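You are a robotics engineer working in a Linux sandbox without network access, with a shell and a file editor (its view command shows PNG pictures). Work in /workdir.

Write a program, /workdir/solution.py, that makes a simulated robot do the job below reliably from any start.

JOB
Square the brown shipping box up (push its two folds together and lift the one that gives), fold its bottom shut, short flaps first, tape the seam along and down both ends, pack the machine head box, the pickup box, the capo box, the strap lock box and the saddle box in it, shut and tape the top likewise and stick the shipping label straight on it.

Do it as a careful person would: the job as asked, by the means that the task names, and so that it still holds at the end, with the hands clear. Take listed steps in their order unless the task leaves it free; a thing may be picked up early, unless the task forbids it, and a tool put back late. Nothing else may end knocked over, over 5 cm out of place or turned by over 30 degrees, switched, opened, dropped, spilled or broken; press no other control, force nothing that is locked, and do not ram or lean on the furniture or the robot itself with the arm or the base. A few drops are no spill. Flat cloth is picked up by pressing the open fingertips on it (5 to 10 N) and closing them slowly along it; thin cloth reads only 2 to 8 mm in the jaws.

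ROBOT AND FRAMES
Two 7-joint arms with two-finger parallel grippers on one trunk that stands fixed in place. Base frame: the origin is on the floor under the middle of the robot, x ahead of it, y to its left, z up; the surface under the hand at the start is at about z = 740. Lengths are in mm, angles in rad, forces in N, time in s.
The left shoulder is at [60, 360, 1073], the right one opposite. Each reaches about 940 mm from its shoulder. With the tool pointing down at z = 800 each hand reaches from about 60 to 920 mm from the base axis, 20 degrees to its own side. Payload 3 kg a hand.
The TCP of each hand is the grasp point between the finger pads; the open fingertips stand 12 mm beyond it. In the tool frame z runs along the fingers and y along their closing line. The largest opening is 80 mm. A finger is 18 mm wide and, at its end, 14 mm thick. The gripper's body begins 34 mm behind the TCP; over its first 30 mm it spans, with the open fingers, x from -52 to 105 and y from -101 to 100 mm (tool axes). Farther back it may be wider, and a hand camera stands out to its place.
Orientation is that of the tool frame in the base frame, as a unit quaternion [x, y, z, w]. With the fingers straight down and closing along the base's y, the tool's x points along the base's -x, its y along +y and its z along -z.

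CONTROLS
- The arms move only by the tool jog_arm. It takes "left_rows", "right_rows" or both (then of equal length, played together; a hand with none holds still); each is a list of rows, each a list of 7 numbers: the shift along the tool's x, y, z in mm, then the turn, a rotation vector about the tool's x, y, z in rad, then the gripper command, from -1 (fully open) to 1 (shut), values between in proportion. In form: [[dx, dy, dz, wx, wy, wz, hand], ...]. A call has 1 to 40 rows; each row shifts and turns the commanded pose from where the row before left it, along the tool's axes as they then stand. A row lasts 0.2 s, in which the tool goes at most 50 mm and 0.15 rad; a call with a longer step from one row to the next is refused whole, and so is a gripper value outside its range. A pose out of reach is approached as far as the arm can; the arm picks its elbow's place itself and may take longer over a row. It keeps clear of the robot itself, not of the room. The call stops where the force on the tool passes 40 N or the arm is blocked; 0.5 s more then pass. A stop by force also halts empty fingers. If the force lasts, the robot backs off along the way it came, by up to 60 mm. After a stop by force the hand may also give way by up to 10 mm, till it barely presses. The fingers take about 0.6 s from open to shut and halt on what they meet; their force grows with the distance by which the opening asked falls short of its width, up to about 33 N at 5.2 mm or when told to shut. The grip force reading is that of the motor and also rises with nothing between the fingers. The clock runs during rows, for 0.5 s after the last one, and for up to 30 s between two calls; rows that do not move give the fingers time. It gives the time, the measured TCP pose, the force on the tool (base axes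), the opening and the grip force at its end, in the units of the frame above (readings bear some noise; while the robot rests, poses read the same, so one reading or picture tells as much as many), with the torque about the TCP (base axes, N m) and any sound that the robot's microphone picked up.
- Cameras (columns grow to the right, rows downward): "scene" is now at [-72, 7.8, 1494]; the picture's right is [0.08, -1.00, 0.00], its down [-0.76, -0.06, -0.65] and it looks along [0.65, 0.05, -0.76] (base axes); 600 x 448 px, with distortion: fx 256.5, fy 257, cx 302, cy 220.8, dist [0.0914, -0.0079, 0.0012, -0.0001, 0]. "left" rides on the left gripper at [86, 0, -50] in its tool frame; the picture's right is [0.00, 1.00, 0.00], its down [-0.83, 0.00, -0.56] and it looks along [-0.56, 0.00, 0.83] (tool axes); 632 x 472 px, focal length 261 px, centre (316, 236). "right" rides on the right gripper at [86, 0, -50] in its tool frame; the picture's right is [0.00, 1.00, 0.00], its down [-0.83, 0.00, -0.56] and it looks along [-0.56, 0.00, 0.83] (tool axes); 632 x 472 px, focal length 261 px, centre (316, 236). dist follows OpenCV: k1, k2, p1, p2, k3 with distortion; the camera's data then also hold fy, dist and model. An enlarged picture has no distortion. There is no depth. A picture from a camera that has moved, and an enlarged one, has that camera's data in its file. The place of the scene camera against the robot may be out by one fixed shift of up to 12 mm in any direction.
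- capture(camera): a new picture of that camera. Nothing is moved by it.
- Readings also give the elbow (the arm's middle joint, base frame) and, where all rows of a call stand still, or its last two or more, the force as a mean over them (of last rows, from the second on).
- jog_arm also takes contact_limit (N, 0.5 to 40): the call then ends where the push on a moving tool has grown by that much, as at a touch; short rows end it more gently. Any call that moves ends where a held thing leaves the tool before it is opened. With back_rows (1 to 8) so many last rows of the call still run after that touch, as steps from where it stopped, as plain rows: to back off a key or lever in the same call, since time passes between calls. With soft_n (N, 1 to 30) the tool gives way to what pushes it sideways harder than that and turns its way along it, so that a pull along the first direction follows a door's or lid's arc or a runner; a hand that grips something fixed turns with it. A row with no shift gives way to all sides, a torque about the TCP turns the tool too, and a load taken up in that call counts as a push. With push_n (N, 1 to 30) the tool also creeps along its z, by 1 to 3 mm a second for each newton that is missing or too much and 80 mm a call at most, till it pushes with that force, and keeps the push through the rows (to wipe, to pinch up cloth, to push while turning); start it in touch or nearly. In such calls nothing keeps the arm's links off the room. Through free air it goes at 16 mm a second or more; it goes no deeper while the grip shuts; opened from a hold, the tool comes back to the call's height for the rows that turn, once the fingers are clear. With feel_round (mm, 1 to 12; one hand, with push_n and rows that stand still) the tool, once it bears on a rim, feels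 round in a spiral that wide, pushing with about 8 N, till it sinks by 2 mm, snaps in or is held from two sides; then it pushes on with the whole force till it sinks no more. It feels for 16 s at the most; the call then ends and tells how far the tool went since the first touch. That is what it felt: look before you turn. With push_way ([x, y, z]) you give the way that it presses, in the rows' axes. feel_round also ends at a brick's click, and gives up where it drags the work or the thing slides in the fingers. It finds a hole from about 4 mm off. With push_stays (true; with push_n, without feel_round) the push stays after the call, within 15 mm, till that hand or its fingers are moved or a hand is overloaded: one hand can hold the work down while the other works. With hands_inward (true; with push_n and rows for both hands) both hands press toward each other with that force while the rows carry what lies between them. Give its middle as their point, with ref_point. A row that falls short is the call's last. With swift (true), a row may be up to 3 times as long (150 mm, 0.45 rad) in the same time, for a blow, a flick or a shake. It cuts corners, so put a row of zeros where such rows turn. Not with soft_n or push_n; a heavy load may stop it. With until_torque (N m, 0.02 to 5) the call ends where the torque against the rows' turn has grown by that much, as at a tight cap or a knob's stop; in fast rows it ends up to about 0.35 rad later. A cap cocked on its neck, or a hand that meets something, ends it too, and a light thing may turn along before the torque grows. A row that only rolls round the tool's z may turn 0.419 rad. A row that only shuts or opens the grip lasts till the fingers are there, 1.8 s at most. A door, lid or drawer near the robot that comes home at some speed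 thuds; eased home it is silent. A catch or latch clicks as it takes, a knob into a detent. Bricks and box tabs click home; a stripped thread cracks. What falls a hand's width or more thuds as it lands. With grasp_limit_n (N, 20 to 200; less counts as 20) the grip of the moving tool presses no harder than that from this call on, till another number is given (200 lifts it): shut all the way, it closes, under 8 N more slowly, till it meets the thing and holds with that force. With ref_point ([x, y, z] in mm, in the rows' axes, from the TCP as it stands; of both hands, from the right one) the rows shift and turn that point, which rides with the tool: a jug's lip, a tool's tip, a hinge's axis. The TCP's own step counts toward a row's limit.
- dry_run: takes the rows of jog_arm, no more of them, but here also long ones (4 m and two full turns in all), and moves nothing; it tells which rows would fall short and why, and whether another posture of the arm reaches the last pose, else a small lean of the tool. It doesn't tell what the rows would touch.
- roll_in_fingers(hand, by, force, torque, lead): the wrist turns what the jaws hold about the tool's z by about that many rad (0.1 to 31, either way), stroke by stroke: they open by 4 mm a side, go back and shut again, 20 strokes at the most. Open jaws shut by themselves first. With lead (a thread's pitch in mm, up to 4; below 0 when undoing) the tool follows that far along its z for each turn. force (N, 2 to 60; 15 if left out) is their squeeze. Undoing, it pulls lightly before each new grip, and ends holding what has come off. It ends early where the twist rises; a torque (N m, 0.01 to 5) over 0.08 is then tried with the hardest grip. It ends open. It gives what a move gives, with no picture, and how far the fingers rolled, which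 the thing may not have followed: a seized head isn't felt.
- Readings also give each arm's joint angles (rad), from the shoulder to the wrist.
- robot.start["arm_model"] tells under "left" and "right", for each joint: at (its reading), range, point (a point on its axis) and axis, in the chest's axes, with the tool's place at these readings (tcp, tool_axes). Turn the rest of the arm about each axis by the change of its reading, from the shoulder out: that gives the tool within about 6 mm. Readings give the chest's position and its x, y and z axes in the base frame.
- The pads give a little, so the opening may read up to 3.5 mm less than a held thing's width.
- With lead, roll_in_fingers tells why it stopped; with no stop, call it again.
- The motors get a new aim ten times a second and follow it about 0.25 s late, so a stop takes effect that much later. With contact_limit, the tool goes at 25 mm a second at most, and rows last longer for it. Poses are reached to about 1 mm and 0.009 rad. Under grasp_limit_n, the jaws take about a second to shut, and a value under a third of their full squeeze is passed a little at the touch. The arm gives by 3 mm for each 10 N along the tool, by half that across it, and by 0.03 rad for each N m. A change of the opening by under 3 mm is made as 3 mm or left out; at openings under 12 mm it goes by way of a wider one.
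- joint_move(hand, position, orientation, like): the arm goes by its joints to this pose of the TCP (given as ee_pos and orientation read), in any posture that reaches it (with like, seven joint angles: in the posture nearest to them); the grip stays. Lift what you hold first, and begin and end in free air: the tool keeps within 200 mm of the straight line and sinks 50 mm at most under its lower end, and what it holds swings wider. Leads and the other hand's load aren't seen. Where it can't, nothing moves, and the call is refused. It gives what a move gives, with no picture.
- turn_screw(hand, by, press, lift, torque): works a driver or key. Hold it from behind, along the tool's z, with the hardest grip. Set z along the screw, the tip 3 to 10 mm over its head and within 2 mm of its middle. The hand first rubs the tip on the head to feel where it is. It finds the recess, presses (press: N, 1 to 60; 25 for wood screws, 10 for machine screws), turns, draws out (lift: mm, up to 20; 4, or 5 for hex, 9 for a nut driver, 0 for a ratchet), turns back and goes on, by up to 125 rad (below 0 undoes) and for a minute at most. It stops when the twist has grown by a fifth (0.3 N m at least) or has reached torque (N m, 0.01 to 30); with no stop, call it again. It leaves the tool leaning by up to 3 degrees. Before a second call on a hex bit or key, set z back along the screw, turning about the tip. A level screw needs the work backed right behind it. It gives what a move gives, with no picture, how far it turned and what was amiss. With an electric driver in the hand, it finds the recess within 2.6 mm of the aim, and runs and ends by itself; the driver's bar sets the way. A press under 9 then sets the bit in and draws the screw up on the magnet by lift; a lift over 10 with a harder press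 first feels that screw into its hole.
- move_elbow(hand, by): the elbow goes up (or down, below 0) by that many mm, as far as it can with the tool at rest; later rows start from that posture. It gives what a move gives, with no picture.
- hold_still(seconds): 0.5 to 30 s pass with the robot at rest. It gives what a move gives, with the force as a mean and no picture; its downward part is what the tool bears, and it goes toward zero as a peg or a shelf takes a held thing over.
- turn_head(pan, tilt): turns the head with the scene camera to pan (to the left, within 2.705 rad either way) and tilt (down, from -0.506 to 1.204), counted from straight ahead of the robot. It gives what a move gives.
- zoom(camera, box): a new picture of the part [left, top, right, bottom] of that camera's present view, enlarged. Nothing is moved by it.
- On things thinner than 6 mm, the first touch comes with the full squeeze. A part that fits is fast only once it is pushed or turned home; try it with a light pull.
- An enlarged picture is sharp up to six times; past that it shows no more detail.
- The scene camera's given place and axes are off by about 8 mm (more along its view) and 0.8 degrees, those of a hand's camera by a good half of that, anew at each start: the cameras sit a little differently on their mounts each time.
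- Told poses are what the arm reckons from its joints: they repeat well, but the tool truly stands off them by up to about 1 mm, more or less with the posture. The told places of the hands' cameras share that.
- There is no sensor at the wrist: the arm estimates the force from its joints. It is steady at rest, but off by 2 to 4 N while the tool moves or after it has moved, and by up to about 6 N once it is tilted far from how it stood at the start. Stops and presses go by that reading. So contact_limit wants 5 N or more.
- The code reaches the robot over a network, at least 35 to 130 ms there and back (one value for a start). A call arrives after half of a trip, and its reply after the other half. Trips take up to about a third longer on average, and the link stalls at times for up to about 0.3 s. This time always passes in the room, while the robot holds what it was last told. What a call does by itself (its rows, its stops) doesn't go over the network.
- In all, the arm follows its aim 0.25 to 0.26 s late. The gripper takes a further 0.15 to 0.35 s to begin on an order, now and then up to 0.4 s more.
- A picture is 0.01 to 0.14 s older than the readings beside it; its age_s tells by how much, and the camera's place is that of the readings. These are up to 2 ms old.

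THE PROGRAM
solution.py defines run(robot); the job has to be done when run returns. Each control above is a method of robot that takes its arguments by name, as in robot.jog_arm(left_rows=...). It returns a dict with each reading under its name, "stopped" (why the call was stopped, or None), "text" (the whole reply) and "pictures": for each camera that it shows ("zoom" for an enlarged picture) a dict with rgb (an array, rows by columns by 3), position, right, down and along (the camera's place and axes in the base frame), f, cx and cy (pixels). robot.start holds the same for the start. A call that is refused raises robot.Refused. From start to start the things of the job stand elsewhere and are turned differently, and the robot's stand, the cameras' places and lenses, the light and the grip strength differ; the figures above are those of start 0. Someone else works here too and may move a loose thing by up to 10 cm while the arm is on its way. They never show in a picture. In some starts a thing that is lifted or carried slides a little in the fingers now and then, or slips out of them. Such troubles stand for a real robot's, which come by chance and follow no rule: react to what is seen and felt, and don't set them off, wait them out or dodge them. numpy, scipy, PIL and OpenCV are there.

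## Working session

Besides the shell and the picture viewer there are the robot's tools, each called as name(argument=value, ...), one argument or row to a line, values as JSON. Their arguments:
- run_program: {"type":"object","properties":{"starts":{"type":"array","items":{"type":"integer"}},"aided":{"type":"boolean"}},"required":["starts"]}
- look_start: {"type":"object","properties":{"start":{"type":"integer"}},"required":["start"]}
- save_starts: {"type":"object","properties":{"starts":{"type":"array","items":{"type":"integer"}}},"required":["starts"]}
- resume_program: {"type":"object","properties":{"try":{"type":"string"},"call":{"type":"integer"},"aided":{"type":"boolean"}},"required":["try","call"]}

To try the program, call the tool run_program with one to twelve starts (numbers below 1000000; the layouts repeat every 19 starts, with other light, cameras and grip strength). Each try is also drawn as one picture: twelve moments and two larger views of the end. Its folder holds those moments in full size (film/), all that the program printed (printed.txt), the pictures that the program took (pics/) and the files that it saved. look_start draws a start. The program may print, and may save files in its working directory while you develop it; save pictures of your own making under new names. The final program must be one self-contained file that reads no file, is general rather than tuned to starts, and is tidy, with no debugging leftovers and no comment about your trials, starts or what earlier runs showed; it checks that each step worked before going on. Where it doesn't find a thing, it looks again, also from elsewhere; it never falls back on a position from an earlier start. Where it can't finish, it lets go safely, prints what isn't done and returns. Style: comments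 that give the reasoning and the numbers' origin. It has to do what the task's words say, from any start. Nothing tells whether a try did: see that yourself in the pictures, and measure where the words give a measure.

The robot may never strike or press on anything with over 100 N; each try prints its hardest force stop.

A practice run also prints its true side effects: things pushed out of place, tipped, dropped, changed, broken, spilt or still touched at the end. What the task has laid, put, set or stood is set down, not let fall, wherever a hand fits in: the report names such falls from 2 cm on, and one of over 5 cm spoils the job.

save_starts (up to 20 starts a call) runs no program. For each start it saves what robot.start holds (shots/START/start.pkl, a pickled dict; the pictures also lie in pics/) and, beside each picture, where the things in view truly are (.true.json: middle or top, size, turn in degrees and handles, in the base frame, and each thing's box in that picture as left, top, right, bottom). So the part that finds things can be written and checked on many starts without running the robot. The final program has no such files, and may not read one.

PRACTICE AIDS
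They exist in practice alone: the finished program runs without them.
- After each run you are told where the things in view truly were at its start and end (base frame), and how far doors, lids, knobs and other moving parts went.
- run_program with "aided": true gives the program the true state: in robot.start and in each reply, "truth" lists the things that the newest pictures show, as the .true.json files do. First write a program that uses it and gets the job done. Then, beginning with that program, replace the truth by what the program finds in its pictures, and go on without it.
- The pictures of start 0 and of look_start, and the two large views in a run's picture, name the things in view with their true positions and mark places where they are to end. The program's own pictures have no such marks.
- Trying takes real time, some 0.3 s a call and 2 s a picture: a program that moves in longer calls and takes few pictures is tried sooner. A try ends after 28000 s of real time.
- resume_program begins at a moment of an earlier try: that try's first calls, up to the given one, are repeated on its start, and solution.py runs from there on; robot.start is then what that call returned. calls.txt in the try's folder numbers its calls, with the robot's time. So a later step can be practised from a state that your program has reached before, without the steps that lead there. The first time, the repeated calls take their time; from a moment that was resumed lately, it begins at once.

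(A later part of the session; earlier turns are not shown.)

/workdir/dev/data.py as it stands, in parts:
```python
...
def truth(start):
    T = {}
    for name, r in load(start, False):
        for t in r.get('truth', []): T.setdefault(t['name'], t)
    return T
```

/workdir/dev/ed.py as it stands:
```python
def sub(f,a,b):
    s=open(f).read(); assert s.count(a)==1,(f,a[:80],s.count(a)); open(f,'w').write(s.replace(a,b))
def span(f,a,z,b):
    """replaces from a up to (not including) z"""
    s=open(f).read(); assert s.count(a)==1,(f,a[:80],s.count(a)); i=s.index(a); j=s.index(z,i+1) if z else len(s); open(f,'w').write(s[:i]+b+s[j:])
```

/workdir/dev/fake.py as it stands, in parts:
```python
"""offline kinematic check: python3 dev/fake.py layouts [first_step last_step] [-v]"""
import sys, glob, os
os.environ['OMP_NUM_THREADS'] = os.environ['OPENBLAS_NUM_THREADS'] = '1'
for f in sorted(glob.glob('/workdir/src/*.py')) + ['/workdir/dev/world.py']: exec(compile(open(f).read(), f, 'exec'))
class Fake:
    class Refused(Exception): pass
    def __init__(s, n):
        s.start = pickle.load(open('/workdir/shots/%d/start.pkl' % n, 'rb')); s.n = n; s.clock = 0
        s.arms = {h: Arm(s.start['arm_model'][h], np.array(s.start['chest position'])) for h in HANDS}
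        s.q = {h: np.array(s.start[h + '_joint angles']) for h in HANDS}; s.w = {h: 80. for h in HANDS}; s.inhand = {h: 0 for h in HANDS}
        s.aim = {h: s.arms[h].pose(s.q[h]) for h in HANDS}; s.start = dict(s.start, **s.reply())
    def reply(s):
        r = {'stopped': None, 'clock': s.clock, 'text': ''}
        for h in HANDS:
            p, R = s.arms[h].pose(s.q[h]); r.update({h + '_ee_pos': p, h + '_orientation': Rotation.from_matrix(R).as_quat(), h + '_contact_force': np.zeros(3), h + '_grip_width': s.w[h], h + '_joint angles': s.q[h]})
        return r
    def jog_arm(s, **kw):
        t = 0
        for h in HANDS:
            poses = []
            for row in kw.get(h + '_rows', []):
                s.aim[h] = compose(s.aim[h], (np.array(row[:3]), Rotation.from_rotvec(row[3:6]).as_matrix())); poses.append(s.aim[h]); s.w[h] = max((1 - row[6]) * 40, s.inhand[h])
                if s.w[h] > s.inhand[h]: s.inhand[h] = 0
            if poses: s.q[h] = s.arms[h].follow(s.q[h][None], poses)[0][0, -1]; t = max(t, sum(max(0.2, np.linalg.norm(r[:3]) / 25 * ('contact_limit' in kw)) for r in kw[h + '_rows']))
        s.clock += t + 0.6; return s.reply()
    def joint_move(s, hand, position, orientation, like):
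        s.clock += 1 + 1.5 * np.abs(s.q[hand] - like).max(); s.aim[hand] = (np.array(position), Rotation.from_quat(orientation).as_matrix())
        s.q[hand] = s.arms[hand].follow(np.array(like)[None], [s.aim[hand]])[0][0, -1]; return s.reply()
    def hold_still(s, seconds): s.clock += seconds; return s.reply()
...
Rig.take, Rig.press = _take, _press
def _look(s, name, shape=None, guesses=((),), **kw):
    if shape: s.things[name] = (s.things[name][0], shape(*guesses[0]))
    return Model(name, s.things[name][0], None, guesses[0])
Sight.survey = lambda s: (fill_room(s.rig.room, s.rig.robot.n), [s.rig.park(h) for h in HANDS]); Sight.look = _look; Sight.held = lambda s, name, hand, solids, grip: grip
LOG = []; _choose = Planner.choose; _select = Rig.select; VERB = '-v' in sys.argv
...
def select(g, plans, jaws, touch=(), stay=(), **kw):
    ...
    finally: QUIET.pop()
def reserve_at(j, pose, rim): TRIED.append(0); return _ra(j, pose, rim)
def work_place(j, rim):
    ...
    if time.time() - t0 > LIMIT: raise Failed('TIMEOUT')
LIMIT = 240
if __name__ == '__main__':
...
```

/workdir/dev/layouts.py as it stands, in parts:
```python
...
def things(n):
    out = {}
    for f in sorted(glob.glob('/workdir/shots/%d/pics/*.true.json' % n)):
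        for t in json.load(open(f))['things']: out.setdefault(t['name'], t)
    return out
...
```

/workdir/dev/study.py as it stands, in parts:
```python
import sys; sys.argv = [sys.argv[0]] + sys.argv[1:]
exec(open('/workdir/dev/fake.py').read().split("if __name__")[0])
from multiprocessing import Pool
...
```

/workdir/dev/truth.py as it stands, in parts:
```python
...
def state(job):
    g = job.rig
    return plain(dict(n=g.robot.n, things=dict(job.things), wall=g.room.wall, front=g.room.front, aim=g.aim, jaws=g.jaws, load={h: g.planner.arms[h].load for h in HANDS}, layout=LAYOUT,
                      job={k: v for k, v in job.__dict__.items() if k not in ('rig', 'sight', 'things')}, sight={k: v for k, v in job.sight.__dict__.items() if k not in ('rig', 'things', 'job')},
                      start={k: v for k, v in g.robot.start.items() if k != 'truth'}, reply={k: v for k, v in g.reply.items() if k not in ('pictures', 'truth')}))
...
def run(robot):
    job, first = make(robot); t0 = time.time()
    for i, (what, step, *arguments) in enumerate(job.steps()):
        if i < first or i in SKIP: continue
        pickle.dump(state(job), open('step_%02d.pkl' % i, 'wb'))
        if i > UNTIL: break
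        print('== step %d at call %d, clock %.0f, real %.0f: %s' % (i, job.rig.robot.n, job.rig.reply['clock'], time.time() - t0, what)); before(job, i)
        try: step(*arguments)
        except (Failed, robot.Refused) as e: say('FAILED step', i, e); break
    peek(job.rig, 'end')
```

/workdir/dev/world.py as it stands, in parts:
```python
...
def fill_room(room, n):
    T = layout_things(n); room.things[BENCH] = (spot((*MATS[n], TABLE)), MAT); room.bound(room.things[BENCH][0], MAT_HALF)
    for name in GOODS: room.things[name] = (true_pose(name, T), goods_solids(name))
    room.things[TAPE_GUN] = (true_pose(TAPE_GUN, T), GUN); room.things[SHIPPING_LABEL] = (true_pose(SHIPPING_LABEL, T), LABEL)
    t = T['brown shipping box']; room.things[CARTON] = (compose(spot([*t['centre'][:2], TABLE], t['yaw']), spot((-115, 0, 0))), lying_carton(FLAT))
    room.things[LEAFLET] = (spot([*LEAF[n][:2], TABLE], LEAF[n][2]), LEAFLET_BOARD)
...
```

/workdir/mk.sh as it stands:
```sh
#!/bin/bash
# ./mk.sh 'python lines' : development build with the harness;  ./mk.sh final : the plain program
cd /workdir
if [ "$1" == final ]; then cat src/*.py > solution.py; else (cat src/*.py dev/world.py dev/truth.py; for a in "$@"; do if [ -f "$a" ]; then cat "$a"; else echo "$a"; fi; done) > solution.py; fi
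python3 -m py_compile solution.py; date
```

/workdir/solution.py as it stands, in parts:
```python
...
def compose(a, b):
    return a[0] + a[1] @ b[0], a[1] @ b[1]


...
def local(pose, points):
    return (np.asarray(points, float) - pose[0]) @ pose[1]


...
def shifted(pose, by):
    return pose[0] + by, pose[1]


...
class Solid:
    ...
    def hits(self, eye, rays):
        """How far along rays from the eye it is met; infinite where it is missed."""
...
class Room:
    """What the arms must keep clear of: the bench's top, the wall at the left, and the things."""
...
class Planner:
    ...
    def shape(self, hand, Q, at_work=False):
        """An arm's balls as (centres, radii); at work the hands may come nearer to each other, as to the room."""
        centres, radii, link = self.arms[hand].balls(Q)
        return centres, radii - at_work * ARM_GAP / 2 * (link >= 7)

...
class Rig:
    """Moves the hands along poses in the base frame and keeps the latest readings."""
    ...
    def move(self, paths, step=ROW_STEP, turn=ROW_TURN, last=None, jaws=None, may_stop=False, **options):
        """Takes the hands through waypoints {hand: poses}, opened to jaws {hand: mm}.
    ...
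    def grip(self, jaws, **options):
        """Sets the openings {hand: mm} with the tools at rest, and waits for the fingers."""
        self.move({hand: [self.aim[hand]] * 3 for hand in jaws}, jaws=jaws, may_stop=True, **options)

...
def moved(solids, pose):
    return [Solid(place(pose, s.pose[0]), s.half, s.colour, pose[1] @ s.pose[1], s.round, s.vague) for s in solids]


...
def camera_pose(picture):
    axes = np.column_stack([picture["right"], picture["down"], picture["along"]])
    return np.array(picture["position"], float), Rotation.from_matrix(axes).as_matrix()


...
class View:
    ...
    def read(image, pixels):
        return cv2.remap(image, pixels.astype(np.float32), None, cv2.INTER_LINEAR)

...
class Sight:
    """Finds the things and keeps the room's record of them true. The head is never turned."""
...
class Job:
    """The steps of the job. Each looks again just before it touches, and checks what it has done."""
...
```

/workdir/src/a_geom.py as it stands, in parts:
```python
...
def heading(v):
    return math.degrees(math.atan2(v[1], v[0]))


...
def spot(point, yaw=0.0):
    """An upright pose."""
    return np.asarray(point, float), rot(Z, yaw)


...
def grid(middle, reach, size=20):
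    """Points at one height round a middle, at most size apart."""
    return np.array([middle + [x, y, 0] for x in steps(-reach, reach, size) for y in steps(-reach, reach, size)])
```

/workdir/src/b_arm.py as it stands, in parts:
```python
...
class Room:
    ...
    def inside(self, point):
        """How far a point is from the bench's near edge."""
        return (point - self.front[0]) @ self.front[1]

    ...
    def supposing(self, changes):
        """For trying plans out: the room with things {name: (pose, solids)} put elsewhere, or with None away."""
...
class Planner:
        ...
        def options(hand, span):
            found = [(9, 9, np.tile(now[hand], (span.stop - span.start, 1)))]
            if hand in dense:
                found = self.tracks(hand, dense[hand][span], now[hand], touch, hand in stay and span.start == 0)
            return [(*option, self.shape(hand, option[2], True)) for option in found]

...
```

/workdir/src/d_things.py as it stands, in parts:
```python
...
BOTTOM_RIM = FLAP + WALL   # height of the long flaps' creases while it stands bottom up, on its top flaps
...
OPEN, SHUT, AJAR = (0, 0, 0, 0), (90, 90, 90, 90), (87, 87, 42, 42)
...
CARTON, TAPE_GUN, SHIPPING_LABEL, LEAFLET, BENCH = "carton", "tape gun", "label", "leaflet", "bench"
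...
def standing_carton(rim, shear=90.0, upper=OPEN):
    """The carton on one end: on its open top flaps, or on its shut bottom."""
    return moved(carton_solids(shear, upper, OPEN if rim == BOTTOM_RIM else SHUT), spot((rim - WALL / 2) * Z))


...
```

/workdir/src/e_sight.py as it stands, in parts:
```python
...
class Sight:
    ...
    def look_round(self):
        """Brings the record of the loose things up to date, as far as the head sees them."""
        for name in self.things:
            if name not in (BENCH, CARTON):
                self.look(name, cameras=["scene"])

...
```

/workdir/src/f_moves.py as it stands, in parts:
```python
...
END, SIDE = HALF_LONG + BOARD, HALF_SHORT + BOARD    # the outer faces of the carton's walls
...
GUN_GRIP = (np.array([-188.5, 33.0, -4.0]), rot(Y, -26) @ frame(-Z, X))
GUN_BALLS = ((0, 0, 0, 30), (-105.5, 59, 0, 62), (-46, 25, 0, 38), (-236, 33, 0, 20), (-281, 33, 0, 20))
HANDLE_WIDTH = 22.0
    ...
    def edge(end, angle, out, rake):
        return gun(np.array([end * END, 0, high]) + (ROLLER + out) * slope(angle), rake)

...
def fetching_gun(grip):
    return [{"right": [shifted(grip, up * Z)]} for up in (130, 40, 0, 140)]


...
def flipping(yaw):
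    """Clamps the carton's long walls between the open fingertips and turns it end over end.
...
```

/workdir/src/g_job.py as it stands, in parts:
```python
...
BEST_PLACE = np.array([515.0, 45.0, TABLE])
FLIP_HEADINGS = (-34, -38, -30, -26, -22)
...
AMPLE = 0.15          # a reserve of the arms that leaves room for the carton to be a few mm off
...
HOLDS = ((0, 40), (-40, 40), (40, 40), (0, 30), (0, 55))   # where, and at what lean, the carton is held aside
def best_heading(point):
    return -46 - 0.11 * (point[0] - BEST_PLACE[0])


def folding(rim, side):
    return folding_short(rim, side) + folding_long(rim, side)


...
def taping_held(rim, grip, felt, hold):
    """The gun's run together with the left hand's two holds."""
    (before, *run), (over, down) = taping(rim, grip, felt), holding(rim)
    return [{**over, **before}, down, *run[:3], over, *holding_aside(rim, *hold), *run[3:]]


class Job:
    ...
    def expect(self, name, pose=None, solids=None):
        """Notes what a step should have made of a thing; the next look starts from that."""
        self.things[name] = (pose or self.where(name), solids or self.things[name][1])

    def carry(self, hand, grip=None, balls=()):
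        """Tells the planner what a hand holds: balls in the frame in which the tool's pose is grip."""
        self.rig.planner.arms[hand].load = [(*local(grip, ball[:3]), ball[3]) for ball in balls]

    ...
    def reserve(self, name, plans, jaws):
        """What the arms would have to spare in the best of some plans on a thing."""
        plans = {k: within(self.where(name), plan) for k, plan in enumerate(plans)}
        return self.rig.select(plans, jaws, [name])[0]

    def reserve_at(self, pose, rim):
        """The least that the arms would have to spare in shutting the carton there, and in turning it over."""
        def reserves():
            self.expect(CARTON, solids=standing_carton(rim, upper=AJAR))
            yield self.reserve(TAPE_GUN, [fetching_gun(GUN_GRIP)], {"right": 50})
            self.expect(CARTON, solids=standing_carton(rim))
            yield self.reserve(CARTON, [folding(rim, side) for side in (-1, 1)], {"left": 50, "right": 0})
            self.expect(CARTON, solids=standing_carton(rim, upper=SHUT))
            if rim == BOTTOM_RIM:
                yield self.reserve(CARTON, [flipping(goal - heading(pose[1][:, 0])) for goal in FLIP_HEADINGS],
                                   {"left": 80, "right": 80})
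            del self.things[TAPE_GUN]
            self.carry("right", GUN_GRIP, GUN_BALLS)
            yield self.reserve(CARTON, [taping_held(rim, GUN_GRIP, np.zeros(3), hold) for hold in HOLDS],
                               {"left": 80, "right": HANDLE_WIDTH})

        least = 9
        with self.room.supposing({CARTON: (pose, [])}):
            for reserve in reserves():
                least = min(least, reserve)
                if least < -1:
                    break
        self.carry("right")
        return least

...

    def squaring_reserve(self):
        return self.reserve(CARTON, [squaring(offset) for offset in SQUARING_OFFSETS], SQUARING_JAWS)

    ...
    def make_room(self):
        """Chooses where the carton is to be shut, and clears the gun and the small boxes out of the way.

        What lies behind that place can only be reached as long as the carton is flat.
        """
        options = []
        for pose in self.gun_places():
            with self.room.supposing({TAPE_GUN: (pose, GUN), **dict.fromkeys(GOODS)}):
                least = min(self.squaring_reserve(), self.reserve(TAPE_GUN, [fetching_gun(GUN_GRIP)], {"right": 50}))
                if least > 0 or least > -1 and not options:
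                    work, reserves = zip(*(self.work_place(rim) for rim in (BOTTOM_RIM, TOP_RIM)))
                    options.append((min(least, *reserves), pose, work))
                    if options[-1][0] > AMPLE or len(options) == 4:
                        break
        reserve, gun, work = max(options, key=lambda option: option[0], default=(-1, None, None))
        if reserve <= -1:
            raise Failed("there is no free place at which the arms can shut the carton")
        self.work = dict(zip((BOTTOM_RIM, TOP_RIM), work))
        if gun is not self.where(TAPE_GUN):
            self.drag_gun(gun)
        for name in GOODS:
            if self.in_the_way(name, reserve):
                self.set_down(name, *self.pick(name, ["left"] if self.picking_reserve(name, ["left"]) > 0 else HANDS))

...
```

```bash
cd /workdir && PYTHONPATH=dev python3 - <<'E'
from ed import *
f = 'src/g_job.py'
span(f, '    def reserve_at(self, pose, rim):', '    def squaring_reserve', '''    def reserve_at(self, pose, rim, to_beat=-1):
        """The least that the arms would have to spare in shutting the carton there, and in turning it over."""
        def reserves():
            self.expect(CARTON, solids=standing_carton(rim, upper=AJAR))
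            yield self.reserve(TAPE_GUN, [fetching_gun(GUN_GRIP)], {"right": 50})
            if rim == BOTTOM_RIM:
                yield self.reserve(CARTON, [flipping(goal - heading(pose[1][:, 0])) for goal in FLIP_HEADINGS],
                                   {"left": 80, "right": 80})
            self.expect(CARTON, solids=standing_carton(rim))
            yield self.reserve(CARTON, [folding(rim, side) for side in (-1, 1)], {"left": 50, "right": 0})
            self.expect(CARTON, solids=standing_carton(rim, upper=SHUT))
            del self.things[TAPE_GUN]
            self.carry("right", GUN_GRIP, GUN_BALLS)
            yield self.reserve(CARTON, [taping_held(rim, GUN_GRIP, np.zeros(3), hold) for hold in HOLDS],
                               {"left": 80, "right": HANDLE_WIDTH})

        least = 9
        with self.room.supposing({CARTON: (pose, standing_carton(rim))}):
            for reserve in reserves():
                least = min(least, reserve)
                if least <= to_beat:
                    break
        self.carry("right")
        return least

    def work_place(self, rim):
        """A free place for the carton at which the arms can shut it, and what they have to spare there."""
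        ranked = []
        for point in grid(BEST_PLACE, 120, 24):
            for turn in (0, -4, 4):
                pose = spot(point, best_heading(point) + turn)
                space = self.room.space(pose, (END, SIDE), [CARTON])
                # The corners sweep 25 when it is turned, and a hand wants 80. One corner may jut over the bench's edge.
                if space > 25 and self.room.inside(point) > 120:
                    ranked.append((np.linalg.norm(point - BEST_PLACE) + 4 * abs(turn) + max(0, 80 - space) / 2, pose))
        best = (None, -1)
        for tried, (_, pose) in enumerate(sorted(ranked, key=lambda r: r[0])[:24]):
            best = max(best, (pose, self.reserve_at(pose, rim, best[1] + 0.05)), key=lambda b: b[1] - 0.06 * (b is not best))
            if best[1] > AMPLE - 0.03 * tried:   # the longer the search, the less will do
                break
        return best

''')
sub(f, 'return self.rig.select(plans, jaws, [name])[0]', 'return self.rig.select(plans, jaws, [name], ample=AMPLE)[0]')
sub(f, '''                    options.append((min(least, *reserves), pose, work))
                    if options[-1][0] > AMPLE or len(options) == 4:
                        break
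''', '''                    options.append((min(least, *reserves), pose, work))
                    if max(option[0] for option in options) > 0.1 - 0.1 * len(options) or len(options) == 6:
                        break
''')
f = 'dev/fake.py'
sub(f, 'def reserve_at(j, pose, rim): TRIED.append(0); return _ra(j, pose, rim)', 'def reserve_at(j, *a): TRIED.append(0); return _ra(j, *a)')
sub(f, 'LIMIT = 240', 'LIMIT = 400')
E
(python3 dev/fake.py 0,11,16,1,2,3,4,8,10 > /tmp/o1.txt 2>&1 & python3 dev/fake.py 12,13,18,14,15,17,9,5 > /tmp/o2.txt 2>&1 &) ; ./mk.sh
```

```text
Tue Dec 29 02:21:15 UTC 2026
```

```bash
cd /workdir && PYTHONPATH=dev python3 - <<'E'
from ed import *
sub('dev/truth.py', "        try: step(*arguments)\n", "        try:\n            if i > 1: job.sight.look_round()\n            step(*arguments)\n")
E
./mk.sh
```

```text
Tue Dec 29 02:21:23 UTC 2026
```

run_program(
  starts=[44,46,48,52],
  aided=true,
)

```text
start 44: the program crashed; ended at 0 s after 0 calls; force stops 0; side effects: none; picture: runs/080_start44/film.png
truly, at the start (base frame, mm): brown shipping box middle [535.0, 171.0, 742.0], turned -90.0 degrees; machine head box middle [726.0, 376.0, 759.0], turned -90.0 degrees; brown shipping box inside top [490.0, 171.0, 829.0], turned -90.0 degrees; pickup box middle [411.0, 440.0, 758.0], turned -83.0 degrees; capo box middle [594.0, 447.0, 754.0], turned -87.0 degrees; strap lock box middle [798.0, 248.0, 755.0], turned -62.0 degrees; saddle box middle [821.0, 36.0, 752.0], turned -68.0 degrees; shipping label middle [680.0, -380.0, 815.0], turned -90.0 degrees; brown shipping box back bottom flap middle [441.0, -1.0, 752.0], turned to 0.0 degrees (shut 90.0, open 0.0); brown shipping box left bottom flap middle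 [445.0, 200.0, 749.0], turned to 0.0 degrees (shut 90.0, open 0.0); brown shipping box back wall middle [535.0, -1.0, 752.0], turned to 178.0 degrees (shut 90.0, open 0.0); brown shipping box left wall middle [535.0, 200.0, 749.0], turned to 2.0 degrees (shut 90.0, open 0.0); brown shipping box front bottom flap middle [441.0, 171.0, 742.0], turned to 0.0 degrees (shut 90.0, open 0.0); brown shipping box left top flap middle [625.0, 200.0, 749.0], turned to 0.0 degrees (shut 90.0, open 0.0); red tape gun middle [549.0, -216.0, 769.0], turned 2.0 degrees; brown shipping box back top flap middle [629.0, -1.0, 752.0], turned to 0.0 degrees (shut 90.0, open 0.0)
truly, at the end (base frame, mm): brown shipping box middle [535.0, 171.0, 742.0], turned -90.0 degrees; machine head box middle [726.0, 376.0, 759.0], turned -90.0 degrees; brown shipping box inside top [490.0, 171.0, 829.0], turned -90.0 degrees; pickup box middle [411.0, 440.0, 758.0], turned -83.0 degrees; capo box middle [594.0, 447.0, 754.0], turned -87.0 degrees; strap lock box middle [798.0, 248.0, 755.0], turned -62.0 degrees; saddle box middle [821.0, 36.0, 752.0], turned -68.0 degrees; shipping label middle [680.0, -380.0, 815.0], turned -90.0 degrees; brown shipping box back bottom flap middle [441.0, -1.0, 752.0], turned to 0.0 degrees (shut 90.0, open 0.0); brown shipping box left bottom flap middle [445.0, 200.0, 749.0], turned to 0.0 degrees (shut 90.0, open 0.0); brown shipping box back wall middle [535.0, -1.0, 752.0], turned to 178.0 degrees (shut 90.0, open 0.0); brown shipping box left wall middle [535.0, 200.0, 749.0], turned to 2.0 degrees (shut 90.0, open 0.0); brown shipping box front bottom flap middle [441.0, 171.0, 742.0], turned to 0.0 degrees (shut 90.0, open 0.0); brown shipping box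 left top flap middle [625.0, 200.0, 749.0], turned to 0.0 degrees (shut 90.0, open 0.0); red tape gun middle [549.0, -216.0, 769.0], turned 2.0 degrees; brown shipping box back top flap middle [629.0, -1.0, 752.0], turned to 0.0 degrees (shut 90.0, open 0.0)
truly, parts that move: brown shipping box back bottom flap turns from 90 (shut) to 0 (open) degrees: 0 at the start, 0 to 0 on the way, 0 at the end; brown shipping box left bottom flap turns from 90 (shut) to 0 (open) degrees: 0 at the start, 0 to 0 on the way, 0 at the end; brown shipping box back wall turns from 90 (shut) to 0 (open) degrees: 178 at the start, 178 to 178 on the way, 178 at the end; brown shipping box left wall turns from 90 (shut) to 0 (open) degrees: 2 at the start, 2 to 2 on the way, 2 at the end; brown shipping box front bottom flap turns from 90 (shut) to 0 (open) degrees: 0 at the start, 0 to 0 on the way, 0 at the end; brown shipping box left top flap turns from 90 (shut) to 0 (open) degrees: 0 at the start, 0 to 0 on the way, 0 at the end; brown shipping box back top flap turns from 90 (shut) to 0 (open) degrees: 0 at the start, 0 to 0 on the way, 0 at the end
Traceback (most recent call last):
  File "solution.py", line 2223, in run
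    pickle.dump(state(job), open('step_%02d.pkl' % i, 'wb'))
    ~~~~~~~~~~~^^^^^^^^^^^^^^^^^^^^^^^^^^^^^^^^^^^^^^^^^^^^^
_pickle.PicklingError: Can't pickle <class '<run_path>.Room'>: import of module '<run_path>' failed

start 46: the program crashed; ended at 0 s after 0 calls; force stops 0; side effects: none; picture: runs/080_start46/film.png
truly, at the start (base frame, mm): brown shipping box middle [435.0, 171.0, 742.0], turned -90.0 degrees; machine head box middle [410.0, 380.0, 759.0], turned -86.0 degrees; brown shipping box inside top [390.0, 171.0, 829.0], turned -90.0 degrees; pickup box middle [304.0, 435.0, 758.0], turned 163.0 degrees; capo box middle [490.0, 375.0, 754.0], turned -92.0 degrees; strap lock box middle [706.0, 172.0, 755.0], turned -102.0 degrees; saddle box middle [669.0, 288.0, 752.0], turned 158.0 degrees; shipping label middle [580.0, -380.0, 815.0], turned -90.0 degrees; brown shipping box back top flap middle [529.0, -1.0, 752.0], turned to 0.0 degrees (shut 90.0, open 0.0); brown shipping box back wall middle [435.0, -1.0, 752.0], turned to 178.0 degrees (shut 90.0, open 0.0); brown shipping box front top flap middle [529.0, 171.0, 742.0], turned to 0.0 degrees (shut 90.0, open 0.0); brown shipping box left top flap middle [525.0, 200.0, 749.0], turned to 0.0 degrees (shut 90.0, open 0.0); shipping box leaflet middle [869.0, 130.0, 873.0], turned -90.0 degrees; red tape gun middle [449.0, -216.0, 769.0], turned 2.0 degrees; brown shipping box left wall middle [435.0, 200.0, 749.0], turned to 2.0 degrees (shut 90.0, open 0.0); brown shipping box back bottom flap middle [341.0, -1.0, 752.0], turned to 0.0 degrees (shut 90.0, open 0.0)
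truly, at the end (base frame, mm): brown shipping box middle [435.0, 171.0, 742.0], turned -90.0 degrees; machine head box middle [410.0, 380.0, 759.0], turned -86.0 degrees; brown shipping box inside top [390.0, 171.0, 829.0], turned -90.0 degrees; pickup box middle [304.0, 435.0, 758.0], turned 163.0 degrees; capo box middle [490.0, 375.0, 754.0], turned -92.0 degrees; strap lock box middle [706.0, 172.0, 755.0], turned -102.0 degrees; saddle box middle [669.0, 288.0, 752.0], turned 158.0 degrees; shipping label middle [580.0, -380.0, 815.0], turned -90.0 degrees; brown shipping box back top flap middle [529.0, -1.0, 752.0], turned to 0.0 degrees (shut 90.0, open 0.0); brown shipping box back wall middle [435.0, -1.0, 752.0], turned to 178.0 degrees (shut 90.0, open 0.0); brown shipping box front top flap middle [529.0, 171.0, 742.0], turned to 0.0 degrees (shut 90.0, open 0.0); brown shipping box left top flap middle [525.0, 200.0, 749.0], turned to 0.0 degrees (shut 90.0, open 0.0); shipping box leaflet middle [869.0, 130.0, 873.0], turned -90.0 degrees; red tape gun middle [449.0, -216.0, 769.0], turned 2.0 degrees; brown shipping box left wall middle [435.0, 200.0, 749.0], turned to 2.0 degrees (shut 90.0, open 0.0); brown shipping box back bottom flap middle [341.0, -1.0, 752.0], turned to 0.0 degrees (shut 90.0, open 0.0)
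truly, parts that move: brown shipping box back top flap turns from 90 (shut) to 0 (open) degrees: 0 at the start, 0 to 0 on the way, 0 at the end; brown shipping box back wall turns from 90 (shut) to 0 (open) degrees: 178 at the start, 178 to 178 on the way, 178 at the end; brown shipping box front top flap turns from 90 (shut) to 0 (open) degrees: 0 at the start, 0 to 0 on the way, 0 at the end; brown shipping box left top flap turns from 90 (shut) to 0 (open) degrees: 0 at the start, 0 to 0 on the way, 0 at the end; brown shipping box left wall turns from 90 (shut) to 0 (open) degrees: 2 at the start, 2 to 2 on the way, 2 at the end; brown shipping box back bottom flap turns from 90 (shut) to 0 (open) degrees: 0 at the start, 0 to 0 on the way, 0 at the end
Traceback (most recent call last):
  File "solution.py", line 2223, in run
    pickle.dump(state(job), open('step_%02d.pkl' % i, 'wb'))
    ~~~~~~~~~~~^^^^^^^^^^^^^^^^^^^^^^^^^^^^^^^^^^^^^^^^^^^^^
_pickle.PicklingError: Can't pickle <class '<run_path>.Room'>: import of module '<run_path>' failed

start 48: the program crashed; ended at 0 s after 0 calls; force stops 0; side effects: none; picture: runs/080_start48/film.png
truly, at the start (base frame, mm): brown shipping box middle [535.0, 171.0, 742.0], turned -90.0 degrees; machine head box middle [733.0, 194.0, 759.0], turned -51.0 degrees; brown shipping box inside top [490.0, 171.0, 829.0], turned -90.0 degrees; pickup box middle [531.0, 372.0, 758.0], turned -179.0 degrees; capo box middle [585.0, 459.0, 754.0], turned 119.0 degrees; strap lock box middle [734.0, 356.0, 755.0], turned -129.0 degrees; saddle box middle [720.0, 15.0, 752.0], turned 67.0 degrees; shipping label middle [680.0, -380.0, 815.0], turned -90.0 degrees; brown shipping box back top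 flap middle [629.0, -1.0, 752.0], turned to 0.0 degrees (shut 90.0, open 0.0); brown shipping box back wall middle [535.0, -1.0, 752.0], turned to 178.0 degrees (shut 90.0, open 0.0); red tape gun middle [549.0, -216.0, 769.0], turned 2.0 degrees; brown shipping box back bottom flap middle [441.0, -1.0, 752.0], turned to 0.0 degrees (shut 90.0, open 0.0); brown shipping box front top flap middle [629.0, 171.0, 742.0], turned to 0.0 degrees (shut 90.0, open 0.0); brown shipping box left bottom flap middle [445.0, 200.0, 749.0], turned to 0.0 degrees (shut 90.0, open 0.0); brown shipping box left wall middle [535.0, 200.0, 749.0], turned to 2.0 degrees (shut 90.0, open 0.0); brown shipping box left top flap middle [625.0, 200.0, 749.0], turned to 0.0 degrees (shut 90.0, open 0.0)
truly, at the end (base frame, mm): brown shipping box middle [535.0, 171.0, 742.0], turned -90.0 degrees; machine head box middle [733.0, 194.0, 759.0], turned -51.0 degrees; brown shipping box inside top [490.0, 171.0, 829.0], turned -90.0 degrees; pickup box middle [531.0, 372.0, 758.0], turned -179.0 degrees; capo box middle [585.0, 459.0, 754.0], turned 119.0 degrees; strap lock box middle [734.0, 356.0, 755.0], turned -129.0 degrees; saddle box middle [720.0, 15.0, 752.0], turned 67.0 degrees; shipping label middle [680.0, -380.0, 815.0], turned -90.0 degrees; brown shipping box back top flap middle [629.0, -1.0, 752.0], turned to 0.0 degrees (shut 90.0, open 0.0); brown shipping box back wall middle [535.0, -1.0, 752.0], turned to 178.0 degrees (shut 90.0, open 0.0); red tape gun middle [549.0, -216.0, 769.0], turned 2.0 degrees; brown shipping box back bottom flap middle [441.0, -1.0, 752.0], turned to 0.0 degrees (shut 90.0, open 0.0); brown shipping box front top flap middle [629.0, 171.0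, 742.0], turned to 0.0 degrees (shut 90.0, open 0.0); brown shipping box left bottom flap middle [445.0, 200.0, 749.0], turned to 0.0 degrees (shut 90.0, open 0.0); brown shipping box left wall middle [535.0, 200.0, 749.0], turned to 2.0 degrees (shut 90.0, open 0.0); brown shipping box left top flap middle [625.0, 200.0, 749.0], turned to 0.0 degrees (shut 90.0, open 0.0)
truly, parts that move: brown shipping box back top flap turns from 90 (shut) to 0 (open) degrees: 0 at the start, 0 to 0 on the way, 0 at the end; brown shipping box back wall turns from 90 (shut) to 0 (open) degrees: 178 at the start, 178 to 178 on the way, 178 at the end; brown shipping box back bottom flap turns from 90 (shut) to 0 (open) degrees: 0 at the start, 0 to 0 on the way, 0 at the end; brown shipping box front top flap turns from 90 (shut) to 0 (open) degrees: 0 at the start, 0 to 0 on the way, 0 at the end; brown shipping box left bottom flap turns from 90 (shut) to 0 (open) degrees: 0 at the start, 0 to 0 on the way, 0 at the end; brown shipping box left wall turns from 90 (shut) to 0 (open) degrees: 2 at the start, 2 to 2 on the way, 2 at the end; brown shipping box left top flap turns from 90 (shut) to 0 (open) degrees: 0 at the start, 0 to 0 on the way, 0 at the end
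Traceback (most recent call last):
  File "solution.py", line 2223, in run
    pickle.dump(state(job), open('step_%02d.pkl' % i, 'wb'))
    ~~~~~~~~~~~^^^^^^^^^^^^^^^^^^^^^^^^^^^^^^^^^^^^^^^^^^^^^
_pickle.PicklingError: Can't pickle <class '<run_path>.Room'>: import of module '<run_path>' failed

start 52: the program crashed; ended at 0 s after 0 calls; force stops 0; side effects: none; picture: runs/080_start52/film.png
truly, at the start (base frame, mm): brown shipping box middle [535.0, 171.0, 742.0], turned -90.0 degrees; machine head box middle [510.0, 380.0, 759.0], turned -86.0 degrees; brown shipping box inside top [490.0, 171.0, 829.0], turned -90.0 degrees; pickup box middle [425.0, 375.0, 758.0], turned -89.0 degrees; capo box middle [780.0, 333.0, 754.0], turned -160.0 degrees; strap lock box middle [599.0, 457.0, 755.0], turned -52.0 degrees; saddle box middle [812.0, 98.0, 752.0], turned 102.0 degrees; shipping label middle [680.0, -380.0, 815.0], turned -90.0 degrees; brown shipping box back top flap middle [629.0, -1.0, 752.0], turned to 0.0 degrees (shut 90.0, open 0.0); brown shipping box back wall middle [535.0, -1.0, 752.0], turned to 178.0 degrees (shut 90.0, open 0.0); red tape gun middle [549.0, -216.0, 769.0], turned 2.0 degrees; brown shipping box front top flap middle [629.0, 171.0, 742.0], turned to 0.0 degrees (shut 90.0, open 0.0); brown shipping box left wall middle [535.0, 200.0, 749.0], turned to 2.0 degrees (shut 90.0, open 0.0); brown shipping box back bottom flap middle [441.0, -1.0, 752.0], turned to 0.0 degrees (shut 90.0, open 0.0); brown shipping box left top flap middle [625.0, 200.0, 749.0], turned to 0.0 degrees (shut 90.0, open 0.0); brown shipping box left bottom flap middle [445.0, 200.0, 749.0], turned to 0.0 degrees (shut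 90.0, open 0.0)
truly, at the end (base frame, mm): brown shipping box middle [535.0, 171.0, 742.0], turned -90.0 degrees; machine head box middle [510.0, 380.0, 759.0], turned -86.0 degrees; brown shipping box inside top [490.0, 171.0, 829.0], turned -90.0 degrees; pickup box middle [425.0, 375.0, 758.0], turned -89.0 degrees; capo box middle [780.0, 333.0, 754.0], turned -160.0 degrees; strap lock box middle [599.0, 457.0, 755.0], turned -52.0 degrees; saddle box middle [812.0, 98.0, 752.0], turned 102.0 degrees; shipping label middle [680.0, -380.0, 815.0], turned -90.0 degrees; brown shipping box back top flap middle [629.0, -1.0, 752.0], turned to 0.0 degrees (shut 90.0, open 0.0); brown shipping box back wall middle [535.0, -1.0, 752.0], turned to 178.0 degrees (shut 90.0, open 0.0); red tape gun middle [549.0, -216.0, 769.0], turned 2.0 degrees; brown shipping box front top flap middle [629.0, 171.0, 742.0], turned to 0.0 degrees (shut 90.0, open 0.0); brown shipping box left wall middle [535.0, 200.0, 749.0], turned to 2.0 degrees (shut 90.0, open 0.0); brown shipping box back bottom flap middle [441.0, -1.0, 752.0], turned to 0.0 degrees (shut 90.0, open 0.0); brown shipping box left top flap middle [625.0, 200.0, 749.0], turned to 0.0 degrees (shut 90.0, open 0.0); brown shipping box left bottom flap middle [445.0, 200.0, 749.0], turned to 0.0 degrees (shut 90.0, open 0.0)
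truly, parts that move: brown shipping box back top flap turns from 90 (shut) to 0 (open) degrees: 0 at the start, 0 to 0 on the way, 0 at the end; brown shipping box back wall turns from 90 (shut) to 0 (open) degrees: 178 at the start, 178 to 178 on the way, 178 at the end; brown shipping box front top flap turns from 90 (shut) to 0 (open) degrees: 0 at the start, 0 to 0 on the way, 0 at the end; brown shipping box left wall turns from 90 (shut) to 0 (open) degrees: 2 at the start, 2 to 2 on the way, 2 at the end; brown shipping box back bottom flap turns from 90 (shut) to 0 (open) degrees: 0 at the start, 0 to 0 on the way, 0 at the end; brown shipping box left top flap turns from 90 (shut) to 0 (open) degrees: 0 at the start, 0 to 0 on the way, 0 at the end; brown shipping box left bottom flap turns from 90 (shut) to 0 (open) degrees: 0 at the start, 0 to 0 on the way, 0 at the end
Traceback (most recent call last):
  File "solution.py", line 2223, in run
    pickle.dump(state(job), open('step_%02d.pkl' % i, 'wb'))
    ~~~~~~~~~~~^^^^^^^^^^^^^^^^^^^^^^^^^^^^^^^^^^^^^^^^^^^^^
_pickle.PicklingError: Can't pickle <class '<run_path>.Room'>: import of module '<run_path>' failed
```

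```bash
cd /workdir && PYTHONPATH=dev python3 - <<'E'
from ed import *
sub('dev/truth.py', "if k not in ('rig', 'sight', 'things')}", "if k not in ('rig', 'sight', 'things', 'room')}")
E
cat > dev/smoke.py <<'E'
"""runs solution.py (harness and all) on the kinematic fake, with pictures drawn from the program's own record: python3 dev/smoke.py layout"""
import sys, os, runpy, shutil
n = int(sys.argv[1]); os.environ['OMP_NUM_THREADS'] = os.environ['OPENBLAS_NUM_THREADS'] = '1'
d = '/tmp/smoke_start%d' % n; shutil.rmtree(d, ignore_errors=True); os.makedirs(d); shutil.copy('/workdir/solution.py', d); os.chdir(d)
G = runpy.run_path('solution.py')['run'].__globals__
if 'fill_room' not in G: exec(open('/workdir/dev/world.py').read(), G)
src = open('/workdir/dev/fake.py').read(); exec(src[src.index('class Fake'):src.index('def _look')], G)
exec('''
RGB = dict(mat=(100, 120, 150), brown=(165, 130, 95), orange=(200, 130, 60), yellow=(200, 160, 60), red=(190, 55, 62), green=(55, 100, 72), blue=(40, 75, 125), purple=(100, 75, 140), white=(225, 225, 225), black=(48, 50, 60), grey=(90, 90, 90))
def zoom(s, camera, box=None):
    lens = s.start['pictures'][camera]; H, W = lens['rgb'].shape[:2]; box = box or [0, 0, W, H]; k = W / (box[2] - box[0]); job = JOBS[-1]
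    pose = camera_pose(lens) if camera == 'scene' else compose(job.rig.pose(camera), job.sight.mounts[camera])
    f, cx, cy = lens['f'] * k, (lens['cx'] - box[0]) * k, (lens['cy'] - box[1]) * k
    u, v = np.meshgrid(np.arange(W) + 0.5, np.arange(H) + 0.5); rays = np.stack([(u - cx) / f, (v - cy) / f, np.ones_like(u)], -1) @ pose[1].T
    im = np.full((H, W, 3), 110, np.uint8); depth = np.full((H, W), 1e9)
    for name, (p, solids) in (WORLD if not hasattr(job, 'surveyed') else job.things).items():
        for solid in moved(solids, p):
            if not solid.colour: continue
            c = local(pose, solid.corners); px = c[:, :2] / np.maximum(c[:, 2:], 1) * f + [cx, cy]
            a, b = (np.clip(px.min(0) - 1, 0, [W, H]).astype(int), np.clip(px.max(0) + 2, 0, [W, H]).astype(int)); win = np.s_[a[1]:b[1], a[0]:b[0]]
            if not depth[win].size: continue
            t = solid.hits(pose[0], rays[win].reshape(-1, 3)).reshape(depth[win].shape); near = t < depth[win]; depth[win][near] = t[near]; im[win][near] = RGB[solid.colour.split()[0]]
    return dict(s.reply(), pictures={'zoom': dict(rgb=im, position=pose[0], right=pose[1][:, 0], down=pose[1][:, 1], along=pose[1][:, 2], f=f, cx=cx, cy=cy)})
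Fake.zoom = Fake.capture = zoom; JOBS = []; _init = Job.__init__; _sv = Sight.survey
def init(j, robot): JOBS.append(j); _init(j, robot)
def sv(s): _sv(s); JOBS[-1].surveyed = True
Job.__init__ = init; Sight.survey = sv; r = Room(); fill_room(r, %d); WORLD = r.things; FAKE = Fake(%d)
Rig.take = lambda g, widths, squeeze=200: (FAKE.inhand.update(widths), g.grip({h: 0 for h in widths}), True)[2]
def _press(g, hand, way, force, most): g.move({hand: [shifted(g.aim[hand], (most - 10) * way)]}); return most - 10
Rig.press = _press
run(FAKE)
''' % (n, n), G)
sys.__stdout__.write('smoke ended\n')
E
./mk.sh && timeout 570 python3 dev/smoke.py 6; tail -5 /tmp/smoke_start6/trace.txt | cut -c1-200; cat /tmp/o1.txt /tmp/o2.txt
```

```text
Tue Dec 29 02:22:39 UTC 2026
survey benc 732 30 -0.5 (0.59) cart [-9.4 19.3] 0.5 (0.66) leaf 853 116 -90.5 (0.67) tape [22.6  9. ] 0.5 (0.67) labe [23.7 10.8] 0.5 (0.83) mach [-11.2  16.7] 0.5 (0.70) pick [-6.3 17. ] 0.5 (0.64) capo [-9.1 16.5] 0.5 (0.85) stra [-2.1 21.3] 0.6 (0.75) sadd [-3.7 22.9] 0.5 (0.57)
FAILED step 1 the saddle box does not stay in its place
smoke ended
   NOTE #84 zoom ['']
   look #84 saddle box s share 0.88 of 144 moved [ 19.8 -11.9] -0.5  no truth  1s
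FAILED step 1 the saddle box does not stay in its place
   NOTE #85 capture ['']
      peek #85 end 
L0 [1 W(515,45,-46)n1:0.2 W(515,45,-46)n1:0.5 <gun [ -1. -38.] 0>] [6 0.2#1 0.2#0] [9 0.6#4] [10 0.3#1 -0.3#3] [11 -0.2#5] [13 1.5#24 <sadd l -> 520,380>] clock 731 cpu 51 
```

```bash
cd /workdir; cat /tmp/o1.txt /tmp/o2.txt; ps aux | grep -c "fake.py"
```

```text
L0 [1 W(515,45,-46)n1:0.2 W(515,45,-46)n1:0.5 <gun [ -1. -38.] 0>] [6 0.2#1 0.2#0] [9 0.6#4] [10 0.3#1 -0.3#3] [11 -0.2#5] [13 1.5#24 <sadd l -> 520,380>] clock 731 cpu 51 
L11 [1 W(491,69,-43)n7:0.0 W(515,45,-46)n1:0.5 0.3#8 <gun [-24. -29.] -18> 0.5#16 <sadd l -> 600,400>] [2 0.5#2] [6 0.3#1 0.0#1 FAILED no free way for the right arm] clock 278 cpu 149 [('make_room>work_place>reserve_at', 53), ('tape_seam>put_gun_back>ready>swing', 20), ('make_room>squaring_reserve', 16)]
L16 [1 W(587,69,-53)n5:0.1 W(587,69,-53)n2:0.5] [3 NONE FAILED no posture of the arms serves for the move] clock 35 cpu 42 [('make_room>work_place>reserve_at', 19)]
L12 [1 W(515,69,-42)n9:-0.1 W(515,45,-46)n1:0.4 W(491,45,-43)n7:-0.0 W(515,45,-46)n1:0.5 <gun [ -2. -38.] 0> 1.3#16 <stra l -> 600,380> <sadd l -> 720,440>] [2 0.2#2] [7 -0.0#0] [9 1.5#4 0.3#5] [10 0.6#21 0.3#16 <pick l -> 360,420> 0.3#1 -0.3#3] [11 -0.2#5] clock 791 cpu 171 [('make_room>work_place>reserve_at', 58), ('make_room>in_the_way>picking_reserve', 21)]
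L13 [1 W(515,45,-46)n1:0.2 W(515,45,-46)n1:0.4] [2 1.5#1] [6 0.3#1 0.2#0] [9 1.5#52 1.2#1 <mach l -> 540,380> 0.4#4] [10 0.6#8 -0.1#3] [11 -0.2#5] [13 0.4#24 <sadd l -> 520,380>] clock 733 cpu 73 
L18 [1 W(587,45,-53)n1:0.3 W(587,45,-53)n1:0.2 0.3#16 <sadd l -> 520,340>] [2 0.8#1] [6 0.2#4 0.3#1] [9 0.5#4] [10 -0.0#2] [11 1.4#1 -0.2#5] [14 0.2#1] clock 736 cpu 52 
3
```

```bash
cd /workdir; ls; wc -l src/*; cat /tmp/o1.txt | grep -v "^ " | tail -40; echo ------; cat /tmp/o2.txt | grep -v "^ " | tail -40; ps aux | grep python | head
```

```text
__pycache__
dev
mk.sh
old
pics
runs
shots
solution.py
src
start0
   155 src/a_geom.py
   362 src/b_arm.py
   173 src/c_rig.py
    95 src/d_things.py
   422 src/e_sight.py
   331 src/f_moves.py
   455 src/g_job.py
     6 src/h_run.py
  1999 total
L0 [1 W(515,45,-46)n1:0.2 W(515,45,-46)n1:0.5 <gun [ -1. -38.] 0>] [6 0.2#1 0.2#0] [9 0.6#4] [10 0.3#1 -0.3#3] [11 -0.2#5] [13 1.5#24 <sadd l -> 520,380>] clock 731 cpu 51 
L11 [1 W(491,69,-43)n7:0.0 W(515,45,-46)n1:0.5 0.3#8 <gun [-24. -29.] -18> 0.5#16 <sadd l -> 600,400>] [2 0.5#2] [6 0.3#1 0.0#1 FAILED no free way for the right arm] clock 278 cpu 149 [('make_room>work_place>reserve_at', 53), ('tape_seam>put_gun_back>ready>swing', 20), ('make_room>squaring_reserve', 16)]
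L16 [1 W(587,69,-53)n5:0.1 W(587,69,-53)n2:0.5] [3 NONE FAILED no posture of the arms serves for the move] clock 35 cpu 42 [('make_room>work_place>reserve_at', 19)]
L1 [1 W(491,69,-43)n7:-0.0 W(491,69,-43)n5:0.5 W(491,69,-43)n5:0.2 W(515,45,-46)n1:0.5 <gun [ -3. -38.] 0> 1.5#2 <mach l -> 660,420> <stra l -> 580,340>] [6 -0.3 0.2#1 0.2#0] [7 0.2#2] [9 0.4#4] [10 0.4#14 <pick r -> 500,-410> 1.5#2] [11 0.7#56 1.1#10 <capo l -> 660,440> -0.2#4] [15 NONE FAILED no posture of the arms serves for the move] clock 619 cpu 135 [('make_room>work_place>reserve_at', 56)]
L2 [1 W(467,93,-40)n7:0.0 W(491,93,-43)n2:0.3] [3 1.5#2] [6 0.1#1 0.1#0] [7 0.0#2] [9 0.4#5] [10 0.7#1 -0.2#3] [11 -0.2#5] [15 0.2#1 FAILED no free way for the left arm] clock 629 cpu 109 [('make_room>work_place>reserve_at', 58)]
------
L12 [1 W(515,69,-42)n9:-0.1 W(515,45,-46)n1:0.4 W(491,45,-43)n7:-0.0 W(515,45,-46)n1:0.5 <gun [ -2. -38.] 0> 1.3#16 <stra l -> 600,380> <sadd l -> 720,440>] [2 0.2#2] [7 -0.0#0] [9 1.5#4 0.3#5] [10 0.6#21 0.3#16 <pick l -> 360,420> 0.3#1 -0.3#3] [11 -0.2#5] clock 791 cpu 171 [('make_room>work_place>reserve_at', 58), ('make_room>in_the_way>picking_reserve', 21)]
L13 [1 W(515,45,-46)n1:0.2 W(515,45,-46)n1:0.4] [2 1.5#1] [6 0.3#1 0.2#0] [9 1.5#52 1.2#1 <mach l -> 540,380> 0.4#4] [10 0.6#8 -0.1#3] [11 -0.2#5] [13 0.4#24 <sadd l -> 520,380>] clock 733 cpu 73 
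L18 [1 W(587,45,-53)n1:0.3 W(587,45,-53)n1:0.2 0.3#16 <sadd l -> 520,340>] [2 0.8#1] [6 0.2#4 0.3#1] [9 0.5#4] [10 -0.0#2] [11 1.4#1 -0.2#5] [14 0.2#1] clock 736 cpu 52 
L14 [1 W(515,45,-46)n1:0.2 W(515,45,-46)n1:0.5] [6 0.3#1] [9 0.5#4] [10 -0.0#2] [11 -0.2#5] [13 0.9#16 <sadd l -> 520,380>] clock 715 cpu 40 
L15 [1 W(515,45,-46)n1:0.2 W(515,45,-46)n1:0.5] [2 0.9#1] [6 0.3#1] [7 0.1#2] [9 0.3#5] [10 -0.3#3] [11 -0.2#5] [13 0.5#1] clock 697 cpu 60 
agent     1820  0.0  0.0   4320  2668 ?        S    02:29   0:00 grep python
```

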